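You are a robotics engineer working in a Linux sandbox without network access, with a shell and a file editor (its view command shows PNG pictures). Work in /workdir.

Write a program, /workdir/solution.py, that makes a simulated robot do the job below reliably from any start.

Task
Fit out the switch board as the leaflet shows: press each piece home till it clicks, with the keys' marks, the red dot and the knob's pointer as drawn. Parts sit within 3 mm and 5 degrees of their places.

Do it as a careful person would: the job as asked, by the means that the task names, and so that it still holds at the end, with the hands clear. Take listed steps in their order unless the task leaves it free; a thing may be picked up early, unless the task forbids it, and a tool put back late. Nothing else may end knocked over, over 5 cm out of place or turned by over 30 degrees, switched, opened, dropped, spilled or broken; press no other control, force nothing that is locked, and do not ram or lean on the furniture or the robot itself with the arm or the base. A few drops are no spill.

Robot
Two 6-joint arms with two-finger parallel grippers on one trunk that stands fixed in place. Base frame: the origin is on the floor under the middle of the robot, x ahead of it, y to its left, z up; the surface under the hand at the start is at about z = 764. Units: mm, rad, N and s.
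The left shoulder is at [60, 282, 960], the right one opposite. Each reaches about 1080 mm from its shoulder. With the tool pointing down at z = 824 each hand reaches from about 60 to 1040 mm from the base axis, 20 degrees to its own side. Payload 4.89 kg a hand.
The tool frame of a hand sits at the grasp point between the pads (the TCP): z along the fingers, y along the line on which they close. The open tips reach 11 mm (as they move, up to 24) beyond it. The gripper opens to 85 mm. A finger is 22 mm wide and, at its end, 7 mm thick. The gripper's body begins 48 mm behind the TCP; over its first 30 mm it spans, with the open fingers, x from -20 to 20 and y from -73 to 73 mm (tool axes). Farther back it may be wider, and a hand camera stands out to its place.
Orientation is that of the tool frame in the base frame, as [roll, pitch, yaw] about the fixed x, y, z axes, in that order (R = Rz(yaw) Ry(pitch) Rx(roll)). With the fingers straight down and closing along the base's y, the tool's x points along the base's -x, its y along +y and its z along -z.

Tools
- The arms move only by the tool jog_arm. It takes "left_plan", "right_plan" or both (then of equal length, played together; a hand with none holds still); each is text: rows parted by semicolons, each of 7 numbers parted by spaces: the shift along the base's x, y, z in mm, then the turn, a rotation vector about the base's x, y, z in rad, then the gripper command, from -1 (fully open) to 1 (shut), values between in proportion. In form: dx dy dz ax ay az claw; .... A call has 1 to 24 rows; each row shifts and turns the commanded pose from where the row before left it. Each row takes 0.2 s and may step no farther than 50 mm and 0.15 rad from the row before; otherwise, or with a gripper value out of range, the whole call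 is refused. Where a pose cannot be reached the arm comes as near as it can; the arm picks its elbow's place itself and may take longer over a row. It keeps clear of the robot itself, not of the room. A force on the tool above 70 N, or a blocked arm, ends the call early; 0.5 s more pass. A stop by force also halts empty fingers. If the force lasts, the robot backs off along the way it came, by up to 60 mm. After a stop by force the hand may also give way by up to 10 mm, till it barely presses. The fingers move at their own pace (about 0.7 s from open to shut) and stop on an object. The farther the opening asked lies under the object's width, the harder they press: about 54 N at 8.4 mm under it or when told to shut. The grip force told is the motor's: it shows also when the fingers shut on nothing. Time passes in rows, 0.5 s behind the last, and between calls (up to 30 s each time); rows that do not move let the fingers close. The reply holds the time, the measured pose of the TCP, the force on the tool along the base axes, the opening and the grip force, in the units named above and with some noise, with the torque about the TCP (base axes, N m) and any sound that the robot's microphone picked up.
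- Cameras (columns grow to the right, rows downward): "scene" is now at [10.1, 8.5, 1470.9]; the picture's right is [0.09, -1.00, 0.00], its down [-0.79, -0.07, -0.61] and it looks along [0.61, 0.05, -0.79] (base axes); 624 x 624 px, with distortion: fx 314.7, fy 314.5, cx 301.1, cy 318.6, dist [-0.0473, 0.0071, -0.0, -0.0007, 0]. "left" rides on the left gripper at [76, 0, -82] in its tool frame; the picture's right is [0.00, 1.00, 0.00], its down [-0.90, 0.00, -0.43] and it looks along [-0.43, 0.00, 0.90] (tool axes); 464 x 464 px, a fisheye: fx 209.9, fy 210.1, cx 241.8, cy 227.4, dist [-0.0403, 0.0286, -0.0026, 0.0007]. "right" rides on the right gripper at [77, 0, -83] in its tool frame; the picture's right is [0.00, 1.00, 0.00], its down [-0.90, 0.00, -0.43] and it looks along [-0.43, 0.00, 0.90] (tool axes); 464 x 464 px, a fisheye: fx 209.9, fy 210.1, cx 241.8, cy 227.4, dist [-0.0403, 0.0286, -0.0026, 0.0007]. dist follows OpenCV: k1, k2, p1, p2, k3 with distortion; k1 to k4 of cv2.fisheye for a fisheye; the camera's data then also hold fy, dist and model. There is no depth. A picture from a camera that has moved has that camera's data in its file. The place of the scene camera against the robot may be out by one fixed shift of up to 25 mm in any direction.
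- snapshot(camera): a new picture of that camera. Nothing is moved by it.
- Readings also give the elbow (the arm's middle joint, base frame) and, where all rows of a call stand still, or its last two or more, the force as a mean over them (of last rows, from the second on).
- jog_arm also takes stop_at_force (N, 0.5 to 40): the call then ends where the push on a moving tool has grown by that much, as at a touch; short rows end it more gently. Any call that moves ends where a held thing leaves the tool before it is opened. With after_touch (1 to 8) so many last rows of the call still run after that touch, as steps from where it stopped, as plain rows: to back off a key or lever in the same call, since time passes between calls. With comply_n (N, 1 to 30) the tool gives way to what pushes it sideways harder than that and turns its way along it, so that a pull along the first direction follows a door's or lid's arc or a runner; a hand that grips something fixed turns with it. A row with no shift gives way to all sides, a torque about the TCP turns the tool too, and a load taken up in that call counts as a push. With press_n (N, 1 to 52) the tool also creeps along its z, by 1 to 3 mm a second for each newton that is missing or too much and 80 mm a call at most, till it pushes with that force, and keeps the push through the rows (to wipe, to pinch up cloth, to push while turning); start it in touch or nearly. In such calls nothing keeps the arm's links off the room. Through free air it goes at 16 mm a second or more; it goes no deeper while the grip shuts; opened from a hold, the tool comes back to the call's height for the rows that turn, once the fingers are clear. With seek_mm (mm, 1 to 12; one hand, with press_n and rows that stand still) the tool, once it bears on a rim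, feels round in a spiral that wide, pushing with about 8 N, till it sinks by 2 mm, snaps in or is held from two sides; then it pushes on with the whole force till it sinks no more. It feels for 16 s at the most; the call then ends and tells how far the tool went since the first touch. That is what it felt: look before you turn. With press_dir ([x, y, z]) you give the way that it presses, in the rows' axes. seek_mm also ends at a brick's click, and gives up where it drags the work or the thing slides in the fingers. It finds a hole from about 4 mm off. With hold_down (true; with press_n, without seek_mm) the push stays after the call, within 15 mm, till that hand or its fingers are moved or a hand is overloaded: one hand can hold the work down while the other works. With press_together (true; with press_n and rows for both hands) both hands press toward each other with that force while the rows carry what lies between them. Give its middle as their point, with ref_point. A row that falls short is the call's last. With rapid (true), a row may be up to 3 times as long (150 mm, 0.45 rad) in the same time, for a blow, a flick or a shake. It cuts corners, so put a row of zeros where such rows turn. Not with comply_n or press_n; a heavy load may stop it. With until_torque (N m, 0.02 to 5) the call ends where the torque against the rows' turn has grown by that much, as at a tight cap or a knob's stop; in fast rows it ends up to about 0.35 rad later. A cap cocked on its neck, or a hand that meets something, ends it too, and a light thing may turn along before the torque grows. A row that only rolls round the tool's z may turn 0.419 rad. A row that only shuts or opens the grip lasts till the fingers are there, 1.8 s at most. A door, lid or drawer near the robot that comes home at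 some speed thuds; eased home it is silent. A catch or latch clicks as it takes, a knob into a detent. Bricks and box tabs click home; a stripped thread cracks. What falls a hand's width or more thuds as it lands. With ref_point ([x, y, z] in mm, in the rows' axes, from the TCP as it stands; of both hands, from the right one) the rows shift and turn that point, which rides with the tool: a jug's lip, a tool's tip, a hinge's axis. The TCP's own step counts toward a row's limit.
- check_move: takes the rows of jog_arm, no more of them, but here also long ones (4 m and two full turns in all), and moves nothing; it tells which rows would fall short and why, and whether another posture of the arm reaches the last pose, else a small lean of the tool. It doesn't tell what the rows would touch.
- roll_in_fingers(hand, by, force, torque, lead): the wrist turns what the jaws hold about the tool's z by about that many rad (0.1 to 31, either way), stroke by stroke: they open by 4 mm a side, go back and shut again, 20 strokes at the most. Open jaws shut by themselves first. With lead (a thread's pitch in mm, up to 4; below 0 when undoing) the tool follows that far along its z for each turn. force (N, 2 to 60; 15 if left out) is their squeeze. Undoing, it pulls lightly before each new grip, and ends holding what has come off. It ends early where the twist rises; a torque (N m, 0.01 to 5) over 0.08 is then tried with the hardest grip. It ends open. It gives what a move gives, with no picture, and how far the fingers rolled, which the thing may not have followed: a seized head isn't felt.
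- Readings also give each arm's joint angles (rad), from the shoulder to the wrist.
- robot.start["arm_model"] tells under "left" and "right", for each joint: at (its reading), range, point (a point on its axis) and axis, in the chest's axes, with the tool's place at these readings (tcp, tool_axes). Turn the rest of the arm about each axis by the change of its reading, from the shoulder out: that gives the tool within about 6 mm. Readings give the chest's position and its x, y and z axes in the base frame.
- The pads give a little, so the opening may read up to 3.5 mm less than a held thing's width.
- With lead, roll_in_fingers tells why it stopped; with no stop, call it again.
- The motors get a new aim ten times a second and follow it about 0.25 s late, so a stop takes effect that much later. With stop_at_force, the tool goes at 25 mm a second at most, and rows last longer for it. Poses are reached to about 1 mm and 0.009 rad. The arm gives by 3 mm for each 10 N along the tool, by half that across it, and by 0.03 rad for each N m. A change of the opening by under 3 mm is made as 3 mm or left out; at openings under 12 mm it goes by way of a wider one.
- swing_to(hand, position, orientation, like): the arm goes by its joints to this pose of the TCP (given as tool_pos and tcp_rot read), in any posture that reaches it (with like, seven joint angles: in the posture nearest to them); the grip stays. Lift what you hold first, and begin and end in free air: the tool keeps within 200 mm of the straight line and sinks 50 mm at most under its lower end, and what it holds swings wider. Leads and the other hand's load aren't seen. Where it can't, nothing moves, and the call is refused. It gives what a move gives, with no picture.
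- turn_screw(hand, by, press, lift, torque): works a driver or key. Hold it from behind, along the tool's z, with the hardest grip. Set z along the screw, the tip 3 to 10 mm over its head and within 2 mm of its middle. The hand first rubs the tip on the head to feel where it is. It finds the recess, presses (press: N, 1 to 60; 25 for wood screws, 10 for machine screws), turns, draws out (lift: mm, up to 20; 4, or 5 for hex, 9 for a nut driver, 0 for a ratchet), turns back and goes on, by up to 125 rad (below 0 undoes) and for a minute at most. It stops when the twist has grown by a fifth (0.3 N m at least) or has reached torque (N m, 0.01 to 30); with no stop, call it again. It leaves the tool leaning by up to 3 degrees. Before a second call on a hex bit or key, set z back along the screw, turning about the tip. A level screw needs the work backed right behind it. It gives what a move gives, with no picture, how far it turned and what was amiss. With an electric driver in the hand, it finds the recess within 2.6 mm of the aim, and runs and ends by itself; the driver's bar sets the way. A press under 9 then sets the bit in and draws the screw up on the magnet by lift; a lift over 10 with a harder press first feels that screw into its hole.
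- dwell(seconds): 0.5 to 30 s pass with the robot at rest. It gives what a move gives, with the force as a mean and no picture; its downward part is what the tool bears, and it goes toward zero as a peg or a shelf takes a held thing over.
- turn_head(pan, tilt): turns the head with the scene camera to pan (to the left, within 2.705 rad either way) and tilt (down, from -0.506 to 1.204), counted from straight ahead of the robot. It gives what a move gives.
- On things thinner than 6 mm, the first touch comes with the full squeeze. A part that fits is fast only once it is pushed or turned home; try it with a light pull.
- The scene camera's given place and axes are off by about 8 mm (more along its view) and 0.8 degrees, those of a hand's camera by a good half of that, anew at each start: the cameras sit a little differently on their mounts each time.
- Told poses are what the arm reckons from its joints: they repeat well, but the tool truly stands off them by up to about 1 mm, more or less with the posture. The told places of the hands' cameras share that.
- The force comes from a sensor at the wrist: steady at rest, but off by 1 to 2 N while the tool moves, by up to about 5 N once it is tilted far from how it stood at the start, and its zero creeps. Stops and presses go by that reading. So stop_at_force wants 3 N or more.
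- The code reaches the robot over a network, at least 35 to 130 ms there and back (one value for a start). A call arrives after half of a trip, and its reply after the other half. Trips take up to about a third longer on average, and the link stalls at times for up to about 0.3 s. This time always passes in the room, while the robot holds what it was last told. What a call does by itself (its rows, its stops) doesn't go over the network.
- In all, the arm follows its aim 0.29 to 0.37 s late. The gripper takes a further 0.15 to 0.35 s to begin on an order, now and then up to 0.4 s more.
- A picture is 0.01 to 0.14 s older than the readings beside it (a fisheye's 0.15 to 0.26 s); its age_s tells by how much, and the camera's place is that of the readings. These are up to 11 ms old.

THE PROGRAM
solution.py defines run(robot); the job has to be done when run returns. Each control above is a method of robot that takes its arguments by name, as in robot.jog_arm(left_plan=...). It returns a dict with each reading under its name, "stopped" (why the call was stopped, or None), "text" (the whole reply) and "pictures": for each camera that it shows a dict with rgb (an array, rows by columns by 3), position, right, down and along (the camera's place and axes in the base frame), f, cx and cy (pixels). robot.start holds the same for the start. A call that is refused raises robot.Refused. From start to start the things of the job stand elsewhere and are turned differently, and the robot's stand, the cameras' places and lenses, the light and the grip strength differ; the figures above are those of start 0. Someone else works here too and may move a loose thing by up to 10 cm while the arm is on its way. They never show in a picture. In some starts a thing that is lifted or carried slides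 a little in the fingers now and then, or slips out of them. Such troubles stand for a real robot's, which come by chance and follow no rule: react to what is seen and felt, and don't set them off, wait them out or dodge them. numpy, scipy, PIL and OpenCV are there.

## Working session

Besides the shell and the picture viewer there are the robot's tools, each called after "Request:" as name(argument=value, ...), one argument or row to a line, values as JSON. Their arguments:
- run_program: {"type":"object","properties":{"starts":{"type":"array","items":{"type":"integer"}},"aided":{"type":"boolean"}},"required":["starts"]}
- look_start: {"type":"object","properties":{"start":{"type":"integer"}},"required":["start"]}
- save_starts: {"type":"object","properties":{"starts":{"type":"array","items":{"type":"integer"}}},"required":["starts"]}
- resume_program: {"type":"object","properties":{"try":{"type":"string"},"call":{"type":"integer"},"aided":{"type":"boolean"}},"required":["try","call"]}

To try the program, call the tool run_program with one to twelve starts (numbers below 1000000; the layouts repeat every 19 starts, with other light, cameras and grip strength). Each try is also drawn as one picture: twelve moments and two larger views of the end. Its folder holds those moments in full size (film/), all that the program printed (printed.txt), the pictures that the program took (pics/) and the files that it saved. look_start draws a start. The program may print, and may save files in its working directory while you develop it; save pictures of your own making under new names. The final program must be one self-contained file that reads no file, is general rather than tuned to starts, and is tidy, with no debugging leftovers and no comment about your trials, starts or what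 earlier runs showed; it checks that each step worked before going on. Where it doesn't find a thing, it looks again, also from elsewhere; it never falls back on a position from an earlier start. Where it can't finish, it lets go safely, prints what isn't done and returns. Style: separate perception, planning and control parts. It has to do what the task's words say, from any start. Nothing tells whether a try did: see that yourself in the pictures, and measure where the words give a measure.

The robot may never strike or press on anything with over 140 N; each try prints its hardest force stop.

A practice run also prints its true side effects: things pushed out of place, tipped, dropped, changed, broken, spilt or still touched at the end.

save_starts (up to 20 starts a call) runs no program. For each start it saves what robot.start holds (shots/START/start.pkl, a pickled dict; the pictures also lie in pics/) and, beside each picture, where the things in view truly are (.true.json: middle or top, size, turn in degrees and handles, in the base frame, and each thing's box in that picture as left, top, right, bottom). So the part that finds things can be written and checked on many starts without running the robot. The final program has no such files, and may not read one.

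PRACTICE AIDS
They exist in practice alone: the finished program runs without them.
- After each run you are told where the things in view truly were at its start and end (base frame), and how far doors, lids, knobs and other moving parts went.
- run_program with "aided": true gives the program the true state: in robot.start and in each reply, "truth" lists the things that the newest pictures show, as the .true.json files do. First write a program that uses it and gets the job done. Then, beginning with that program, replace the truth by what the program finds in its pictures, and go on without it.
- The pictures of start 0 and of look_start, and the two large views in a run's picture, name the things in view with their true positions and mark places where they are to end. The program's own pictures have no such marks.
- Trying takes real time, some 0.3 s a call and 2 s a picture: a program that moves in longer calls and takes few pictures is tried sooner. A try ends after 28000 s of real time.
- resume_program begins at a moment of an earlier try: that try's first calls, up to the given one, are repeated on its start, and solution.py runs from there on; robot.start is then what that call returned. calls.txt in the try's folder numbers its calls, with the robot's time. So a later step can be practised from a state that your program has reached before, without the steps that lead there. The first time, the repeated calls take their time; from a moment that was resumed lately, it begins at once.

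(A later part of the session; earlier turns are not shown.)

```bash
cd /workdir && cat src/c_perception.py
```

```text
# =============================================================================
# Perception
# =============================================================================

class View:
    """A picture with its camera, and the grippers that may stand in it as (shape, pose) pairs, its own first."""

    def __init__(self, picture, mount=None, hands=()):
        axes = np.c_[picture["right"], picture["down"], picture["along"]]
        self.told = pose(Rotation.from_matrix(axes).as_matrix(), picture["position"])
        self.pose = self.told if mount is None else self.told @ mount
        self.focal = np.array([picture["f"], picture.get("fy", picture["f"])])
        self.middle = np.array([picture["cx"], picture["cy"]])
        self.distortion = np.r_[picture.get("dist", []), np.zeros(5)]
        self.fisheye = picture.get("model") == "fisheye"
        self.image = np.asarray(picture["rgb"], np.float32) / 255
        self.hands = list(hands)
        self.evidence = None

    @property
    def eye(self):
        return self.pose[:3, 3]

    def project(self, points, camera=None):
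        camera = self.pose if camera is None else camera
        local = (points - camera[:3, 3]) @ camera[:3, :3]
        flat, depth, k = local[..., :2], local[..., 2:], self.distortion
        if self.fisheye:
            radius = np.sqrt(flat[..., :1] ** 2 + flat[..., 1:] ** 2) + 1e-9
            angle = np.minimum(np.arctan2(radius, depth), 1.5)
            a2 = angle * angle
            flat = flat * (angle * (1 + a2 * (k[0] + a2 * (k[1] + a2 * (k[2] + a2 * k[3])))) / radius)
        else:
            flat = np.clip(flat / np.maximum(depth, 1e-3), -2, 2)
            r2 = (flat * flat).sum(-1, keepdims=True)
            skew = k[[3, 2]]
            flat = flat * (1 + r2 * (k[0] + r2 * (k[1] + r2 * k[4])) + 2 * (flat @ skew)[..., None]) + r2 * skew
        return flat * self.focal + self.middle

    @property
    def rays(self):
        """For every second pixel of a fisheye, the direction in which it looks, in the camera's axes."""
        rows, columns = self.image.shape[:2]
        flat = (np.mgrid[0.5:columns:2, 0.5:rows:2].T - self.middle) / self.focal
        radius = np.linalg.norm(flat, axis=2, keepdims=True)
        angles = np.linspace(0, 1.5, 200)
        radii = angles * np.polyval(np.r_[self.distortion[3::-1], 1], angles ** 2)
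        angle = np.interp(radius, np.maximum.accumulate(radii), angles)
        return np.dstack([unit(flat) * np.sin(angle), np.cos(angle)])

    @cached_property
    def field(self):
        """The pixels that the lens covers."""
        rows, columns = self.image.shape[:2]
        inside = np.zeros((rows, columns), np.uint8)
        inside[4:-4, 4:-4] = 1
        if self.fisheye:
            v, u = np.mgrid[:rows, :columns]
            lit = ndimage.binary_fill_holes(cv2.blur(self.image.max(2), (5, 5)) > 0.05)
            near = np.hypot(u - self.middle[0], v - self.middle[1]) < 0.44 * columns
            inside &= cv2.erode((lit | near).astype(np.uint8), np.ones((11, 11), np.uint8))
        return inside

    @cached_property
    def covered(self):
        """The pixels on or next to a gripper."""
        covered = np.zeros_like(self.field)
        for shape, tool in self.hands:
            for solid in shape.solids:
                if ((apply(tool, solid.points) - self.eye) @ self.pose[:3, 2]).min() > 0:
                    self.paint(covered, solid, tool, 1)
        if self.hands:
            covered[int(self.middle[1] + 0.62 * self.focal[1]):] = 1
        return cv2.dilate(covered, np.ones((9, 9), np.uint8))

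    @cached_property
    def clear(self):
        return self.field * (1 - self.covered)

    def paint(self, canvas, solid, where, value):
        """Fill in the outline of a solid."""
        if solid.rim is None:
            corners = solid.points[solid.hull.vertices]
            t = np.linspace(0, 1, 9)[:, None, None, None]
            solid.rim = (corners[:, None] * t + corners[None] * (1 - t)).reshape(-1, 3)
        outline = cv2.convexHull(np.int32(self.project(apply(where, solid.rim)) * 8))
        cv2.fillConvexPoly(canvas, outline, value, shift=3)

    def sample(self, image, pixels, mode=cv2.INTER_LINEAR):
        pixels = np.asarray(pixels, np.float32)
        count = pixels.size // 2
        padded = np.zeros((-(-max(count, 1) // 1024) * 1024, 2), np.float32)
        padded[:count] = pixels.reshape(-1, 2)
        values = cv2.remap(image, padded.reshape(-1, 1024, 2), None, mode)
        return values.reshape(-1, *image.shape[2:])[:count].reshape(pixels.shape[:-1] + image.shape[2:])

    def shows(self, points, others=(), held=False):
        """Which points are in plain sight; others are (shape, pose) pairs that may hide them."""
        seen = self.sample(self.field if held else self.clear, self.project(points), cv2.INTER_NEAREST) > 0
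        if len(points) == 0:
            return seen
        if held:
            others = [*others, *self.hands]
        middle = points.mean(0)
        spread, sight = np.linalg.norm(points - middle, axis=1).max(), unit(self.eye - middle)
        for shape, where in others:
            aside = apply(where, shape.centre) - middle
            if np.linalg.norm(aside - sight * max(aside @ sight, 0)) < spread + shape.reach:
                local = inverse(where)
                seen &= ~shape.hides(apply(local, points), apply(local, self.eye), margin=0.7)
        return seen


# ----- colours ---------------------------------------------------------------

def tone_and_hue(rgb):
    red, green, blue = np.moveaxis(np.log(np.minimum(rgb, 1) + np.float32(0.04)), -1, 0)
    return (red + green + blue) / 3, red - green, blue - green


def colour_chance(values, colour, gain):
    """How well a colour of the palette explains pixels with given tones and hues."""
    tone, warmth, blueness = values
    scatter_w, scatter_b, shades = PALETTE[colour]
    tones = np.linspace(-3.3, 0.1, 86)
    grain = (0.003 / np.exp(tones)) ** 2
    known, known_w, known_b = tone_and_hue(ndimage.zoom(np.array(shades) / 255, (4, 1), order=1) * gain)
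    beyond = np.maximum(np.maximum(known[0] - tones, tones - known[-1]), 0)
    spread_w, spread_b = np.sqrt(scatter_w ** 2 + grain), np.sqrt(scatter_b ** 2 + grain)
    peak = np.exp(-(beyond / 0.25) ** 2) / (spread_w * spread_b * (known[-1] - known[0] + 0.5))
    table = np.float32([np.interp(tones, known, known_w), np.interp(tones, known, known_b), spread_w, spread_b, peak])
    table = table[:, np.rint((tone - tones[0]) / (tones[1] - tones[0])).astype(np.intp)]
    misfit = ((warmth - table[0]) / table[2]) ** 2 + ((blueness - table[1]) / table[3]) ** 2
    return table[4] / (1 + misfit / 6) ** 4


def backdrop(view, bench):
    """The colour that each pixel would show of the bare table and board."""
    rays = view.rays @ view.pose[:3, :3].T
    labels, nearest = np.full(rays.shape[:2], UNKNOWN, np.int8), np.full(rays.shape[:2], np.inf)
    for solids, where in (([TABLE_TOP, *FURNITURE, *COVER.solids], bench.board), (LEAFLET.solids, bench.leaflet)):
        eye, local = apply(inverse(where), view.eye), rays @ where[:3, :3]
        for solid in solids:
            low, high = ((bound - eye) / local for bound in (solid.points.min(0), solid.points.max(0)))
            enter, leave = np.minimum(low, high).max(2), np.maximum(low, high).min(2)
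            hit = (enter < leave) & (leave > 0) & (enter < nearest)
            labels[hit], nearest[hit] = solid.colour, enter[hit]
    return cv2.resize(labels, view.image.shape[1::-1], interpolation=cv2.INTER_NEAREST)


def light_gain(view, labels):
    """How much brighter than in the palette a view shows things, in each channel."""
    gains, weights = [np.full(3, 0.3)], [1e-3]
    for colour, (middle, steadiness) in MIDDLE_TONES.items():
        pixels = view.image[(labels == colour) & (view.clear > 0)][::5]
        if len(pixels) > 150:
            shade = np.median(pixels[:, 1]) + 0.01
            median = shade * np.median((pixels + 0.01) / (pixels[:, 1:2] + 0.01), axis=0) - 0.01
            if median.max() < 0.95:
                gains.append(np.log(np.maximum(median, 0.01) * 255 / middle))
                weights.append(steadiness * min(len(pixels), 600))
    return np.exp(np.average(gains, axis=0, weights=weights))


def weigh_colours(view, bench):
    """Note in a view how much better each part's colour explains each pixel than what is known to be there."""
    labels = backdrop(view, bench)
    gain = light_gain(view, labels)
    values = tone_and_hue(cv2.GaussianBlur(view.image, (0, 0), 0.6))
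    chances = np.array([colour_chance(values, colour, gain) for colour in range(len(PALETTE))])
    expected = np.uint8([labels == colour for colour in range(len(PALETTE))])
    expected[WOOD] |= expected[WALNUT]
    expected[PLATE] |= expected[PIT]
    expected[DARK] = view.covered
    for part in bench.fitted:
        for solid in part.kind.shape.solids:
            view.paint(expected[solid.colour], solid, part.where, 1)
    ground = np.max([chance * cv2.dilate(area, np.ones((7, 7), np.uint8)) for chance, area in zip(chances, expected)], 0)
    chances = chances[:WOOD] + 1.5
    rivals = 0.3 * np.maximum(np.log(chances / chances.max(0)), -5)
    evidence = np.minimum(np.log(chances / (ground + 3)), np.where(labels == UNKNOWN, 0.4, 2))
    view.evidence = np.clip(evidence + rivals, -2, 2).astype(np.float16) * view.field


# ----- edges -----------------------------------------------------------------

@dataclass
class Marks:
    """Points of a shape, each with the line in a picture on which it was found."""
    points: np.ndarray
    pixels: np.ndarray
    normals: np.ndarray
    weights: np.ndarray


def expected_edges(view, shape, where, others, held):
    """Visible edge samples: points, their outward directions, outline flags, pixels and pixel normals."""
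    points, along, out, outline = shape.visible_edges(apply(inverse(where), view.eye))
    seen = view.shows(apply(where, points), others, held)
    points, along, out, outline = points[seen], along[seen], out[seen], outline[seen]
    pixels, ahead, beside = view.project(apply(where, [points, points + 0.5 * along, points + 0.5 * out]))
    normals = unit((ahead - pixels)[:, ::-1] * (-1, 1))
    normals *= np.where(((beside - pixels) * normals).sum(1) < 0, -1, 1)[:, None]
    return points, out, outline, pixels, normals


def sharp_marks(view, shape, where, radius, others=(), held=False):
    """Find each edge as a peak of the picture's gradient within a radius of pixels."""
    points, _, outline, pixels, normals = expected_edges(view, shape, where, others, held)
    steps = np.arange(-np.ceil(2 * radius) - 2, np.ceil(2 * radius) + 2.5) / 2
    along = np.array([-0.8, 0, 0.8])[:, None, None, None] * (normals[:, None, ::-1] * (-1, 1))
    profile = view.sample(view.image, pixels[:, None] + steps[:, None] * normals[:, None] + along,
                          cv2.INTER_CUBIC).mean(0)
    slope = np.linalg.norm(profile[:, 2:] - profile[:, :-2], axis=2)
    peak = (slope[:, 1:-1] >= slope[:, :-2]) & (slope[:, 1:-1] >= slope[:, 2:])
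    merit = peak * np.sqrt(slope[:, 1:-1]) * np.exp(-(steps[2:-2] / radius) ** 2)
    best, rows = merit.argmax(1), np.arange(len(points))
    before, top, after = (slope[rows, best + k] for k in range(3))
    offset = steps[best + 2] + 0.25 * (before - after) / np.minimum(before - 2 * top + after, -1e-9)
    found = merit.max(1) > 0
    weights = found * np.clip((top - 0.025) / 0.08, 0, 1) * np.where(outline, 1.0, 0.5)
    return Marks(points, pixels + np.where(found, offset, 0)[:, None] * normals, normals, weights)


def colour_marks(view, shape, where, radius, others=(), held=False):
    """Find each edge between two colours as the place where one gives way to the other."""
    points, out, _, pixels, normals = expected_edges(view, shape, where, others, held)
    eye = apply(inverse(where), view.eye)
    inner, outer = (shape.colour_along(points + 0.7 * side * out, eye) for side in (-1, 1))
    use = (inner != outer) & (inner >= 0) & (inner != CHROME)
    points, pixels, normals, inner, outer = points[use], pixels[use], normals[use], inner[use], outer[use]
    steps = np.arange(-np.ceil(radius) - 1.5, np.ceil(radius) + 2)
    spots = np.rint(pixels[:, None] + steps[:, None] * normals[:, None]).astype(int)
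    u, v = np.clip(spots, 0, np.array(view.image.shape[1::-1]) - 1).transpose(2, 0, 1)
    behind = np.where(outer[:, None] < 0, 0, view.evidence[outer[:, None], v, u])
    gain = np.cumsum(np.clip(view.evidence[inner[:, None], v, u] - behind, -1.5, 1.5), axis=1)
    places = steps[:-1] + 0.5
    merit = gain[:, :-1] - 1.5 * (places / radius) ** 2
    chance = np.exp(merit - merit.max(1, keepdims=True))
    chance /= chance.sum(1, keepdims=True)
    offset = chance @ places
    top = gain[np.arange(len(points)), merit.argmax(1)]
    stepped = np.clip(np.minimum(top - np.minimum(gain.min(1), 0), top - gain[:, -1] + 1) / 2.5, 0.15, 1)
    weights = stepped / (1 + 0.5 * (chance @ places ** 2 - offset ** 2))
    return Marks(points, pixels + offset[:, None] * normals, normals, weights)


def linearise(view, marks, where):
    """How far marks lie from their lines, and how that changes as the pose is nudged."""
    points = apply(where, marks.points)
    pixels = view.project(points + np.r_[[(0, 0, 0)], 0.1 * np.eye(3)][:, None])
    gaps = ((pixels - marks.pixels) * marks.normals).sum(2)
    slope = (gaps[1:] - gaps[0]).T / 0.1
    return gaps[0], np.c_[slope, np.cross(points - where[:3, 3], slope)]


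def stiffness(shift, rotation, axes=np.eye(3)):
    """The information matrix of a pose that is known to within given spreads along given axes."""
    both = np.kron(np.eye(2), axes)
    return both @ np.diag(1 / np.r_[np.ones(3) * shift, np.ones(3) * rotation] ** 2) @ both.T


COARSE = ((colour_marks, 9), (colour_marks, 7), (colour_marks, 5), (colour_marks, 4), (colour_marks, 3))
FINE = ((sharp_marks, 2.2), (sharp_marks, 1.6), (sharp_marks, 1.2))
WIDE = ((sharp_marks, 7), (sharp_marks, 4.5), (sharp_marks, 3)) + FINE


def fit_pose(shape, start, views, stages, others=(), prior=None, held=False):
    """Move a shape till its edges lie on those in the views; a prior is a pose and its stiffness."""
    where, damping = start, stiffness(6.0, 0.3)
    for finder, radius in stages:
        marks = [finder(view, shape, where, radius, others, held) for view in views]
        lines = [linearise(view, m, where) for view, m in zip(views, marks)]
        gaps, slopes = (np.concatenate([line[k] for line in lines]) for k in range(2))
        weights = np.concatenate([m.weights for m in marks]) / max(1.0, radius / 2.5) ** 2
        hold, pull = damping, np.zeros(6)
        if prior is not None:
            hold, pull = hold + prior[1], prior[1] @ offset_between(where, prior[0])
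        step = np.zeros(6)
        for width in (0.9, 0.6, 0.45, 0.35, 0.35):
            trust = weights / (1 + ((gaps + slopes @ step) / (width * radius)) ** 2) ** 2
            step = np.linalg.solve(slopes.T @ (trust[:, None] * slopes) + hold, pull - slopes.T @ (trust * gaps))
        where = nudged(where, step)
    return where


def edge_support(shape, where, views, others=(), held=False):
    """The share of a shape's visible edges that the views bear out, and how many there are."""
    found, count = 0.0, 0
    for view in views:
        marks = sharp_marks(view, shape, where, 1.5, others, held)
        gaps = linearise(view, marks, where)[0]
        found += (np.minimum(2 * marks.weights, 1) * np.exp(-(gaps / 0.8) ** 2)).sum()
        count += len(gaps)
    return found / max(count, 1), count


# ----- the board -------------------------------------------------------------

def level_grid(where, xs, ys, level):
    """Points of a level plane, in rows along x and columns along y."""
    x, y = np.meshgrid(xs, ys, indexing="ij")
    return apply(where, np.dstack([x, y, np.full(x.shape, level)]))


def spot_board(view, middle, reach, yaws):
    """The pose at which the cover plate's pattern best matches a view, and how well it does."""
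    cell = 2.0
    flat = level_grid(np.eye(4), np.arange(-78, 79, cell), np.arange(-118, 119, cell), 0.02)
    pattern = COVER.colour_along(flat.reshape(-1, 3), 1e5 * Z) == PLATE
    pattern = cv2.blur(pattern.reshape(flat.shape[:2]).astype(np.float32), (2, 2), anchor=(0, 0))
    xs, ys = np.arange(-reach - 78, reach + 79, cell), np.arange(-reach - 118, reach + 119, cell)
    best = (None, -1.0)
    for yaw in yaws:
        around = pose(turn(yaw * Z), middle)
        seen = view.sample(view.image[..., 1], view.project(level_grid(around, xs, ys, 0)))
        match = cv2.matchTemplate(seen, pattern, cv2.TM_CCOEFF_NORMED)
        i, j = np.unravel_index(match.argmax(), match.shape)
        if match[i, j] > best[1]:
            best = (around @ pose(None, (i * cell - reach, j * cell - reach, 0)), float(match[i, j]))
    return best


def yaw_of(p):
    return float(np.arctan2(p[1, 0], p[0, 0]))


def calibrate(views, board):
    """From views of the bare plate: the camera's offset on its mount, the board's pose, the misfit in pixels."""
    sightings = []
    for view in views:
        where, match = spot_board(view, board[:3, 3], 40, yaw_of(board) + np.radians([-2, 0, 2]))
        where = fit_pose(COVER, where, [view], WIDE)
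        support, count = edge_support(COVER, where, [view])
        if support > 0.5 and count > 120:
            sightings.append((view, sharp_marks(view, COVER, where, 1.2)))
    if len(sightings) < 3:
        return None

    def unpack(x):
        return nudged(np.eye(4), x[:6]), nudged(board, np.r_[x[6:9], 0, 0, x[9]])

    def gaps(x):
        mount, where = unpack(x)
        return np.concatenate([((view.project(apply(where, m.points), view.told @ mount) - m.pixels)
                                * m.normals).sum(1)[m.weights > 0.4] for view, m in sightings])

    def misfit(x):
        return np.r_[gaps(x), x[:3] / 3, x[3:6] / 0.008, 2 * x[8]]

    x = least_squares(misfit, np.zeros(10), x_scale="jac").x
    x = least_squares(misfit, x, x_scale="jac", loss="soft_l1", f_scale=0.5).x
    return (*unpack(x), float(np.median(np.abs(gaps(x)))))


def spot_leaflet(view, board):
    """The leaflet's pose behind the board: the stretch of its plane that is printed on and has a border at each end."""
    cell = 3.0
    ys, heights = np.meshgrid(np.arange(-480, 481, cell), np.arange(15, 250, cell))
    face = apply(board, np.dstack([200 + 0.5 * heights, ys, TABLE_LEVEL + heights]))
    tone = tone_and_hue(view.sample(view.image, view.project(face)))[0]
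    half = int(LEAFLET_WIDTH / 2 / cell)
    printed = ndimage.uniform_filter1d(np.minimum(np.abs(np.diff(tone, axis=0)), 0.06).mean(0), 2 * half)
    border = np.median((np.roll(tone, -2, axis=1) - np.roll(tone, 2, axis=1))[len(tone) // 2:], axis=0)
    border = np.clip(border, -0.15, 0.15)
    score = printed + 0.01 * (np.roll(border, half) - np.roll(border, -half))
    return board @ pose(None, (0, ys[0, half + score[half:-half].argmax()], 0))


def track_board(view, board, others):
    """The board's pose as one view shows it, or None if it is nowhere near the given one."""
    spread = stiffness((4.0, 4.0, 0.6), (0.0005, 0.0005, 0.02))
    best, most = None, 0.35
    for shift in itertools.product((0, -7, 7), (0, -7, 7), (0,)):
        start = shifted(board, shift)
        where = fit_pose(COVER, start, [view], WIDE, others, (start, spread))
        support, count = edge_support(COVER, where, [view], others)
        if support > most and count > 50:
            best, most = where, support
        if most > 0.6:
            break
    return best
```

```bash
cd /workdir && cat src/c_search.py; cat dev.py; cat t_find.py
```

```text
# ----- the parts -------------------------------------------------------------

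@dataclass(eq=False)
class Sighting:
    """A part as the pictures show it."""
    kind: Kind
    where: np.ndarray
    explained: float = 0.0     # colour evidence, summed over the area that the part shows
    fill: float = 0.0          # the same for each unit of that area, -2 to 2
    support: float = 0.0       # the share of its edges that were found
    leak: float = 0.0          # the share of its outline beyond which its colour goes on
    marked: float = 0.0        # above 0 where its marks show as they should, below where they are missing

    @property
    def centre(self):
        return apply(self.where, self.kind.shape.centre)

    @property
    def merit(self):
        return self.explained * (0.3 + self.support) * (1 - self.leak) * (1 + 0.6 * self.marked)

    @property
    def fitness(self):
        """Like the merit, for one known part, but of use also where its colour does not stand out."""
        return self.support + 0.25 * self.fill + 0.5 * self.marked - 0.5 * self.leak

    @property
    def credible(self):
        return self.fill > 0.5 and self.support > 0.33 + max(self.leak - 0.1, 0)

    @property
    def body(self):
        return self.kind.shape, self.where


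class Bench:
    """What is known of the board, the leaflet and the parts."""

    def __init__(self, board, leaflet):
        self.board, self.leaflet = board, leaflet
        self.loose = []
        self.filled = []

    def seat_pose(self, seat):
        return self.board @ pose(None, seat.position)

    @property
    def fitted(self):
        return [Sighting(seat.kind, self.seat_pose(seat)) for seat in self.filled]

    def note_filled(self, seat):
        self.filled.append(seat)
        self.loose = [s for s in self.loose if not overlaps(s, [self.fitted[-1].body])]

    def missing(self, kind):
        return sum(seat.kind is kind and seat not in self.filled for seat in SEATS)

    def parts(self, without=None):
        return [s.body for s in self.fitted + self.loose if s is not without]

    def screens(self, without=None):
        """What may hide a part from a camera."""
        return [(FIXTURE, self.board)] + self.parts(without)

    def obstacles(self, without=None):
        return [(GROUND, self.board), (LEAFLET, self.leaflet)] + self.parts(without)

    @property
    def safe_level(self):
        """The height above which a hand and its load move freely."""
        tops = [apply(where, shape.corners)[:, 2].max() for shape, where in self.parts()]
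        return max([self.board[2, 3] + 22] + tops) + 18


def evidence_at(view, colours, points):
    u, v = np.clip(np.rint(view.project(points)).astype(int), 0, np.array(view.image.shape[1::-1]) - 1).T
    return view.evidence[colours, v, u].astype(float)


@lru_cache(maxsize=None)
def mark_samples(kind):
    """Points on a part's marks and on the face around them, their normal, and the step in colour between the two."""
    points, normals, _, owner = kind.shape.surface
    samples = []
    for index in range(len(kind.shape.solids) - kind.marks, len(kind.shape.solids)):
        mark = kind.shape.solids[index]
        normal = np.eye(3)[np.ptp(mark.points, axis=0).argmin()]
        normal = normal * np.sign(normal @ (mark.points.mean(0) - kind.shape.centre))
        facing = normals @ normal > 0.9
        on = points[facing & (owner == index)]
        on = 0.75 * on + 0.25 * on.mean(0)
        apart = np.linalg.norm(points[:, None] - on, axis=2).min(1)
        around = facing & (owner != index) & (apart > 2.5) & (apart < 5.5)
        shades = [PALETTE[colour][2] for colour in (mark.colour, kind.shape.colours[owner[around][0]])]
        step = np.subtract(*(tone_and_hue(np.array(s[len(s) // 2]) / 255) for s in shades)) * (1, 2, 2)
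        samples.append((on, points[around], normal, step * (1, 2, 2) / (step @ step)))
    return samples


def mark_contrast(kind, where, views, others, held):
    """How clearly a part's marks stand out where they should: 0.5 at best, below 0 where they are missing."""
    total, weight = 0.0, 0.25
    for view, (on, around, normal, step) in itertools.product(views, mark_samples(kind)):
        on, around = apply(where, on), apply(where, around)
        facing = unit(view.eye - on[0]) @ where[:3, :3] @ normal
        if facing > 0.25:
            hiding = [*others, (kind.shape, shifted(where, -0.9 * where[:3, :3] @ normal))]
            on, around = (p[view.shows(p, hiding, held)] for p in (on, around))
            if len(on) > 3 and len(around) > 5:
                inner, outer = (np.array(tone_and_hue(view.sample(view.image, view.project(p)))) for p in (on, around))
                total += facing * np.clip((inner.mean(1) - np.median(outer, axis=1)) @ step - 0.2, -0.25, 0.5)
                weight += facing
    return total / weight


def appraise(kind, where, views, others=(), held=False):
    """How well a part at a pose agrees with the views."""
    total, area, leaks = 0.0, 1e-6, [[]]
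    for view in views:
        eye = apply(inverse(where), view.eye)
        points, colours, areas = kind.shape.visible_surface(eye)
        seen = view.shows(apply(where, points), others, held)
        total += areas[seen] @ evidence_at(view, colours[seen], apply(where, points[seen]))
        area += areas[seen].sum()
        points, _, out, _ = kind.shape.visible_edges(eye)
        inner, beyond = kind.shape.colour_along(points - out, eye), points + 3 * out
        rim = (inner >= 0) & (kind.shape.colour_along(beyond, eye) < 0) & view.shows(apply(where, beyond), others, held)
        leaks.append(evidence_at(view, inner[rim], apply(where, beyond[rim])) > 0.5)
    leaks = np.concatenate(leaks)
    return Sighting(kind, where, total / len(views), total / area,
                    edge_support(kind.shape, where, views, others, held)[0], leaks.sum() / max(len(leaks), 1),
                    mark_contrast(kind, where, views, others, held))


def spiral_directions(count):
    k = np.arange(count) + 0.5
    z, angle = 1 - 2 * k / count, k * np.pi * (3 - np.sqrt(5))
    return np.c_[np.sqrt(1 - z * z) * np.cos(angle), np.sqrt(1 - z * z) * np.sin(angle), z]


SIGHT_LINES = spiral_directions(160)


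@lru_cache(maxsize=None)
def templates(kind, count=80):
    """For each line of sight: points spread over what a part shows, their colours, the area of each."""
    rows = []
    for line in SIGHT_LINES:
        points, colours, areas = kind.shape.visible_surface(kind.shape.centre + 200 * line)
        order = np.argsort(colours + np.random.default_rng(0).random(len(colours)))
        chosen = order[np.searchsorted(np.cumsum(areas[order]), (np.arange(count) + 0.5) * areas.sum() / count)]
        rows.append((points[chosen] - kind.shape.centre, colours[chosen], areas.sum() / count))
    return [np.array(column) for column in zip(*rows)]


def template_scores(kind, rotations, centres, shifts, views):
    """The colour evidence for a part turned by each rotation about each centre and moved by each shift."""
    points, colours, areas = templates(kind)
    scores = np.zeros((len(rotations), len(shifts)), np.float32)
    middle = centres.mean(0)
    for view in views:
        rows, columns = view.image.shape[:2]
        line = (np.einsum("nij,ni->nj", rotations, view.eye - centres) @ SIGHT_LINES.T).argmax(1)
        pixels = np.rint(view.project(points[line] @ rotations.transpose(0, 2, 1) + centres[:, None])).astype(np.int32)
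        moves = np.rint(view.project(middle + shifts) - view.project(middle)).astype(np.int32)
        index = ((colours[line] * rows + pixels[..., 1]) * columns + pixels[..., 0]).astype(np.int32)
        evidence = (view.evidence * view.clear).astype(np.float32).ravel()
        for k, (du, dv) in enumerate(moves):
            scores[:, k] += evidence.take(index + (dv * columns + du), mode="clip").sum(1) * areas[line]
    return scores / len(views)


@lru_cache(maxsize=None)
def resting_turns(kind, tilted):
    """The ways in which a part can lie on a level top, or else lean on an edge."""
    downs = [-Z, Z, X] + ([] if kind.round else [Y]) + ([-Y, -X] if kind.symmetry == 1 else [])
    leans = [np.eye(3)] + [turn(0.4 * turn(k * np.pi / 3 * Z) @ X) for k in range(6 * tilted)]
    turns = []
    for down in downs:
        repeats = (kind.symmetry or 18) if down[2] else 1
        turns += [lean @ turn(yaw * Z) @ levelling(down, -Z) for lean in leans
                  for yaw in np.arange(18 // repeats) * np.pi / 9]
    return np.array(turns)


def levels_under(board, spot, radius):
    """The heights of the tops that lie within a radius of a spot."""
    local = apply(inverse(board), spot)[:2]
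    levels = set()
    for solid in [TABLE_TOP] + FURNITURE:
        low, high = solid.points.min(0), solid.points.max(0)
        inside = np.minimum(local - low[:2], high[:2] - local).min()
        if inside > radius:
            levels = {level for level in levels if level >= WOOD_LEVEL and high[2] < -1}
        if inside > -radius:
            levels.add(high[2])
    return board[2, 3] + np.array(sorted(levels or {TABLE_LEVEL}))


def first_guesses(kind, spot, views, board, count=5):
    """The resting poses near a spot that best match the colours in the views, with their scores."""
    levels = levels_under(board, spot, 22)
    turns = resting_turns(kind, len(levels) > 1)
    heights = -(turns[:, 2] @ (kind.shape.corners - kind.shape.centre).T).min(1)
    steps = np.arange(-12, 13, 4.0)
    shifts = np.array(list(itertools.product(steps, steps, levels - levels[0])))
    centres = np.c_[np.tile(spot[:2], (len(turns), 1)), levels[0] + heights]
    scores = template_scores(kind, turns, centres, shifts, views)
    best, guesses = scores.max(1), []
    while len(guesses) < count and best.max() > 0:
        k = best.argmax()
        centre = centres[k] + shifts[scores[k].argmax()]
        guesses.append((best[k], pose(turns[k], centre - turns[k] @ kind.shape.centre)))
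        best[(turns[:, 2] @ turns[k, 2] > 0.95) & (turns[:, :, 2] @ turns[k, :, 2] > 0.8)] = 0
    return guesses


def look_alikes(kind, where):
    """Poses in which a part has nearly the same outline."""
    if kind is KNOB:
        turns = [flip @ turn(k * np.pi / 12 * Z) for flip in (np.eye(3), turn(np.pi * X)) for k in range(24)]
    elif kind in (REGULATOR, SOCKET):
        turns = [turn(k * np.pi / 2 * Z) for k in range(1, 4 // kind.symmetry)]
    else:
        turns = [turn(np.pi * Z)] if kind.symmetry == 1 else [turn(np.pi * X)] if kind is FUSE else []
    return [where @ pose(t, kind.shape.centre - t @ kind.shape.centre) for t in turns]


def pin_down(kind, start, views, others, stages=COARSE + FINE, spread=None, held=False):
    """The sighting that is reached from a rough pose; a spread is the stiffness that ties it to that pose."""
    prior = None if spread is None else (start, spread)
    return appraise(kind, fit_pose(kind.shape, start, views, stages, others, prior, held), views, others, held)


def settle_turn(sighting, views, others, spread=None, held=False, doubt=0.0):
    """Choose between the poses that differ only in small marks; a rival has to be fitter by more than a doubt."""
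    kind = sighting.kind
    rivals = look_alikes(kind, sighting.where)
    if kind is KNOB:
        rivals = [max(side, key=lambda where: mark_contrast(kind, where, views, others, held))
                  for side in (rivals[:24], rivals[24:])]
    rivals = [pin_down(kind, where, views, others, WIDE[2:], spread, held) for where in rivals]
    best = max(rivals, key=lambda s: s.fitness, default=sighting)
    return best if best.fitness > sighting.fitness + doubt else sighting


def distinct(sightings):
    """The sightings that do not repeat an earlier one."""
    kept = []
    for s in sightings:
        if not any(s.kind is k.kind and np.all(distance_between(s.where, k.where) < np.array([2, 0.1])) for k in kept):
            kept.append(s)
    return kept


def levelled(sighting, views, others, board):
    """Lay a part flat on the top that is under it, unless the views show that it leans."""
    shape, rotation = sighting.kind.shape, sighting.where[:3, :3]
    axis = rotation[:, np.abs(rotation[2]).argmax()]
    if sighting.kind.round and abs(rotation[2, 2]) < 0.7:
        axis = Z - rotation[:, 2] * rotation[2, 2]
    axis = axis * np.sign(axis[2])
    if angle_between(axis, Z) > 0.35:
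        return sighting
    rotation = levelling(axis) @ rotation
    flat = pose(rotation, sighting.centre - rotation @ shape.centre)
    drop = min(levels_under(board, sighting.centre, 15) - apply(flat, shape.corners)[:, 2].min(), key=abs)
    rests = abs(drop) < 6
    flat = pin_down(sighting.kind, shifted(flat, rests * drop * Z), views, others, WIDE[2:],
                    stiffness((5, 5, 0.1 if rests else 5), (0.001, 0.001, 0.2)))
    return flat if flat.merit > 0.94 * sighting.merit else sighting


def overlaps(sighting, bodies):
    """Whether a sighting claims much of the room that other things take up."""
    points, normals = (column[::8] for column in sighting.kind.shape.surface[:2])
    points = apply(sighting.where, points - 2 * normals)
    return any((shape.depth_inside(apply(inverse(where), points)) > 0).mean() > 0.12 for shape, where in bodies)


def views_of(spot, views, screens, count=3):
    """Views that show the space around a spot from near by and from different sides."""
    probes = spot + np.array(list(itertools.product((-14, 0, 14), (-14, 0, 14), (0, 10))))
    shares = {view: view.shows(probes, screens).mean() for view in views}
    left, chosen = [view for view in views if shares[view] > 0.6], []

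    def worth(view):
        apart = min([0.6] + [angle_between(view.eye - spot, c.eye - spot) for c in chosen])
        return shares[view] ** 2 * np.sqrt(apart) / np.linalg.norm(view.eye - spot)

    while left and len(chosen) < count:
        chosen.append(max(left, key=worth))
        left = [view for view in left if angle_between(view.eye - spot, chosen[-1].eye - spot) > 0.2]
    return chosen


def likely_spots(views, board, xs, ys, screens):
    """Places on the table at which all views show the colours of some part, the likeliest first."""
    cell = 4.0
    grid = level_grid(np.eye(4), np.arange(xs[0], xs[1], cell), np.arange(ys[0], ys[1], cell), TABLE_LEVEL)
    for solid in (FURNITURE[0], FURNITURE[-1]):
        low, high = solid.points.min(0), solid.points.max(0)
        grid[((grid[..., :2] > low[:2]) & (grid[..., :2] < high[:2])).all(2), 2] = high[2]
    points = apply(board, grid + (0, 0, 12)).reshape(-1, 3)
    total, weight = np.zeros(len(points)), np.full(len(points), 1e-3)
    for view in views:
        strongest = np.delete(view.evidence, (CHROME, BRASS), axis=0).max(0).astype(np.float32)
        nearness = view.shows(points, screens) * (200 / np.linalg.norm(points - view.eye, axis=1)) ** 4
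        total += nearness * view.sample(np.clip(strongest, 0, 1), view.project(points))
        weight += nearness
    share = ndimage.gaussian_filter((total / weight).reshape(grid.shape[:2]), 7 / cell)
    peaks = np.flatnonzero((share == ndimage.maximum_filter(share, 5)) & (share > 0.4))
    return points[peaks[np.argsort(-share.ravel()[peaks])]]


def identify(spot, views, bench, others):
    """The sighting that best explains what some views show at a spot."""
    board = bench.board
    guesses = sorted(((score, kind, where) for kind in KINDS if bench.missing(kind)
                      for score, where in first_guesses(kind, spot, views, board)), key=lambda guess: -guess[0])
    trials = [pin_down(kind, where, views, others) for score, kind, where in guesses[:7] if score > 0.7 * guesses[0][0]]
    trials += [pin_down(s.kind, s.where, views, others, WIDE[2:]) for s in bench.loose
               if np.linalg.norm((s.centre - spot)[:2]) < 25]
    trials = distinct(sorted(trials, key=lambda s: -s.merit))[:5]
    trials = [levelled(settle_turn(s, views, others), views, others, board) for s in trials
              if s.fill > 0.3 and s.merit > 0.6 * trials[0].merit]
    return max(trials, key=lambda s: s.merit, default=None)


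def find_parts(views, bench, xs, ys):
    """Sightings of parts that are still wanted, in a region of the board's frame."""
    board, fitted, found = bench.board, bench.fitted, []
    screens = [(BOX, board), (LEAFLET, bench.leaflet)]
    for spot in likely_spots(views, board, xs, ys, screens):
        known = [s.body for s in fitted + found]
        if any(shape.depth_inside(apply(inverse(where), [spot]))[0] > -4 for shape, where in known):
            continue
        near = views_of(spot, views, screens + [s.body for s in fitted])
        if len(near) > 1:
            best = identify(spot, near, bench, [(FIXTURE, board)] + known)
            if best is not None and best.credible and best.centre[2] > board[2, 3] + TABLE_LEVEL + 5:
                found.append(best)
    kept = []
    for sighting in sorted(found, key=lambda s: -s.merit):
        if not overlaps(sighting, [s.body for s in fitted + kept]):
            kept.append(sighting)
    return kept


def still_there(sighting, view, others):
    """Whether a newer view shows a part where it was sighted, as far as it shows that place."""
    points = apply(sighting.where, sighting.kind.shape.surface[0][::10])
    if view.shows(points, others).mean() < 0.25:
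        return True
    seen = pin_down(sighting.kind, sighting.where, [view], others, FINE, stiffness(0.5, 0.02))
    return seen.fill > 0.1 and seen.support > 0.3


def refine(sighting, views, bench):
    """The pose of a part once it is brought into line with closer views."""
    others = bench.screens(sighting)
    better = pin_down(sighting.kind, sighting.where, views, others, FINE)
    return levelled(settle_turn(better, views, others, doubt=0.02), views, others, bench.board).where


def find_held(kind, expected, tool, views, others):
    """A part between the jaws.  It may have slid and turned along the pads from where it is expected."""
    axes = tool[:3, :3]
    along_pads = stiffness((4.0, 1.0, 4.0), (0.04, 0.2, 0.04), axes)
    centre = apply(expected, kind.shape.centre)
    turns = np.array([turn(angle * axes[:, 1]) @ expected[:3, :3] for angle in np.arange(-0.8, 0.81, 0.1)])
    steps = np.arange(-15, 15.1, 1.5)
    shifts = np.array([x * axes[:, 0] + z * axes[:, 2] for x in steps for z in steps])
    scores = template_scores(kind, turns, np.tile(centre, (len(turns), 1)), shifts, views)
    k, j = np.unravel_index(scores.argmax(), scores.shape)
    guess = pose(turns[k], centre + shifts[j] - turns[k] @ kind.shape.centre)
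    trials = [(expected, FINE), (shifted(expected, -4 * Z), WIDE[1:])]
    trials += itertools.product((expected, guess), (WIDE[1:], COARSE[2:] + FINE))
    best = max((pin_down(kind, start, views, others, stages, along_pads, True) for start, stages in trials),
               key=lambda s: s.fitness)
    return settle_turn(best, views, others, along_pads, True, doubt=0.04)


def find_seated(kind, home, views, others, held=False):
    """The part that stands in a seat, home or not, if it is turned as it should be."""
    along = stiffness((0.3, 0.3, 3.0), 0.01)
    seen = max((pin_down(kind, shifted(home, height * Z), views, others, WIDE[2:], along, held)
                for height in (0, 2.5, 5, 8)), key=lambda s: s.support)
    shift, angle = distance_between(shifted(home, (seen.where[2, 3] - home[2, 3]) * Z), seen.where)
    if seen.support < 0.35 or shift > 2.5 or angle > 0.1:
        return None
    return None if settle_turn(seen, views, others, along, held, 0.05).marked > seen.marked + 0.2 else seen
import os; os.environ['OMP_NUM_THREADS']=os.environ['OPENBLAS_NUM_THREADS']='1'
import glob, json, pickle, time, sys
for f in sorted(glob.glob('/workdir/src/[a-f]*.py')): exec(compile(open(f).read(),f,'exec'))
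np.set_printoptions(suppress=True,precision=3,linewidth=200,legacy='1.25')
from camlib import save, grid
RUNS=[19,21,22,23,26,27,30,32,35,36]; KN={k.name:k for k in KINDS}
def crop(view,p,size=75,n=200,draw=()):
    p=np.array(p,float); z=unit(p-view.eye); x=unit(view.pose[:3,0]-z*(z@view.pose[:3,0])); y=np.cross(z,x)
    t=(np.arange(n)+.5)*size/n-size/2
    im=(np.clip(view.sample(view.image,view.project(p+t[None,:,None]*x+t[:,None,None]*y),cv2.INTER_CUBIC),0,1)*255).astype(np.uint8).copy()
    for shape,T in draw:
        P=apply(T,shape.visible_edges(apply(inverse(T),view.eye))[0]); d=P-view.eye; Q=view.eye+d*(np.linalg.norm(p-view.eye)/(d@z))[:,None]-p
        for q in Q: cv2.circle(im,(int(((q@x+size/2)*n/size-.5)*16),int(((q@y+size/2)*n/size-.5)*16)),10,(255,0,255),-1,cv2.LINE_AA,4)
    return im
class Run:
    def __init__(s,name):
        s.dir=glob.glob(f'/workdir/runs/{name}')[0]; s.log=pickle.load(open(s.dir+'/log.pkl','rb')); s.cache={}
        s.files=sorted((f[:-4] for f in glob.glob(s.dir+'/pics/*t.png') if '/000_' not in f),key=lambda f:int(f.split('/')[-1].split('_')[0]))
    def view(s,i):
        if i not in s.cache:
            e=s.log['views'][i]; f=s.files[i]; assert f.endswith(e['side']); pic=json.load(open(f+'.json')); pic['rgb']=cv2.imread(f+'.png')[...,::-1]
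            v=View(pic,e['mount'],[(hand_shape(whole(g)),t) for g,t in e['hands']]); v.tag=i; v.call=e['call']; v.bench=s.unpack(e['bench'])
            if 'pose' in e: v.pose=e['pose']
            weigh_colours(v,v.bench)
            if len(s.cache)>30: s.cache.pop(next(iter(s.cache)))
            s.cache[i]=v
        return s.cache[i]
    def at(s,call): return s.view(next(i for i,e in enumerate(s.log['views']) if e['call']==call))
    def unpack(s,x):
        if isinstance(x,tuple) and isinstance(x[0],str):
            if x[0]=='view': return s.view(x[1])
            if x[0]=='kind': return KN[x[1]]
            if x[0]=='shape': return KN[x[1]].shape if x[1] in KN else globals()[x[1]]
            if x[0]=='sighting': return Sighting(KN[x[1]],x[2].copy())
            if x[0]=='bench':
                b=Bench(x[1],x[2]); b.loose=s.unpack(x[3]); b.filled=[SEATS[i] for i in x[4]]; return b
        if isinstance(x,list): return [s.unpack(y) for y in x]
        return x
    def call(s,name,n):
        c=next(c for c in s.log['calls'] if c[0]==name and c[1]==n); return s.unpack(c[2]),s.unpack(c[3])
    def calls(s,name): return [(c[1],c[2],c[3],c[4]) for c in s.log['calls'] if c[0]==name]
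    @property
    def arms(s): return [Kinematics(s.log['start'],x) for x in('left','right')]
def S(s): return 'None' if s is None else f"{s.kind.name} {s.centre} tilt{np.degrees(angle_between(s.where[:3,2],Z)):.0f} yaw{np.degrees(yaw_of(s.where)):.0f} m{s.merit:.0f} f{s.fill:.2f} s{s.support:.2f} l{s.leak:.2f} k{s.marked:.2f}"
def full(v): return (v.image*255).astype(np.uint8)
import copy
def evid(v,colour):
    w=copy.copy(v); e=(v.evidence[colour] if np.isscalar(colour) else v.evidence[list(colour)].max(0)).astype(np.float32); w.image=np.dstack([np.clip(e/2,0,1),np.clip(e/2,0,1)*.8,np.clip(-e/2,0,1)]); return w
LEAF={0:-24,1:42,2:15,3:-6,4:105,5:60,6:25,7:36,8:36,9:39,10:0,11:6,12:33,13:51,14:21,15:51,16:-85,17:30,18:36}
def survey(s):
    cal=pickle.load(open('/workdir/calib.pkl','rb')); log=pickle.load(open(f'/workdir/runs/007_start{s}/log.pkl','rb')); board=cal[s]['bleft']
    V=[View(v['pic'],cal[s][v['side']],[(hand_shape(whole(v['gap'])),v['tool'])]) for v in log['views']]
    bench=Bench(board,shifted(board,LEAF[s%19]*Y))
    for v in V: weigh_colours(v,bench)
    return V,bench
from dev import *
cal=pickle.load(open('calib.pkl','rb')); KN={k.name:k for k in KINDS}; ims=[]
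for s in map(int,sys.argv[1:]):
    log=pickle.load(open(f'runs/007_start{s}/log.pkl','rb')); board=cal[s]['bleft']; t0=time.time()
    V,bench=survey(s)
    T={}
    for v in log['views']:
        for t in v['truth']:
            if t['name'] in KN: T[(t['name'],round(t['centre'][0]/15),round(t['centre'][1]/15))]=t
    T=list(T.values()); t1=time.time()
    F=find_parts(V,bench,(-270,220),(-350,350)); print('start',s,len(F),round(t1-t0,1),round(time.time()-t1,1))
    used=set(); row=[]; pickle.dump((board,[(f.kind.name,f.where) for f in F]),open(f'found{s}.pkl','wb'))
    for f in F:
        i=min(range(len(T)),key=lambda i:np.linalg.norm(T[i]['centre']-f.centre)); t=T[i]; d=f.centre-t['centre']; tilt=np.degrees(angle_between(f.where[:3,2],Z))
        ok=t['name']==f.kind.name and np.linalg.norm(d)<3 and abs(tilt-t['tilt'])<6; used.add(i)
        if not ok or f.support<.5 or f.fill<1 or f.leak>.1 or f.marked<-.03 or '-v' in sys.argv: print('  ','ok ' if ok else 'BAD',f.kind.name,(f.centre-board[:3,3]).round(),d.round(1),int(tilt),t['tilt'],'m%.0f fill%.2f sup%.2f leak%.2f mk%.2f'%(f.merit,f.fill,f.support,f.leak,f.marked))
        row.append(crop(views_of(f.centre,V,[(BOX,board)])[0],f.centre,75,150,[f.body]))
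    for i,t in enumerate(T):
        if i not in used: print('   MISS',t['name'],(t['centre']-board[:3,3]).round(),t['tilt'])
    ims+=(row+[np.zeros((150,150,3),np.uint8)]*12)[:12]
save('pics/a.png',grid(ims,12))
```

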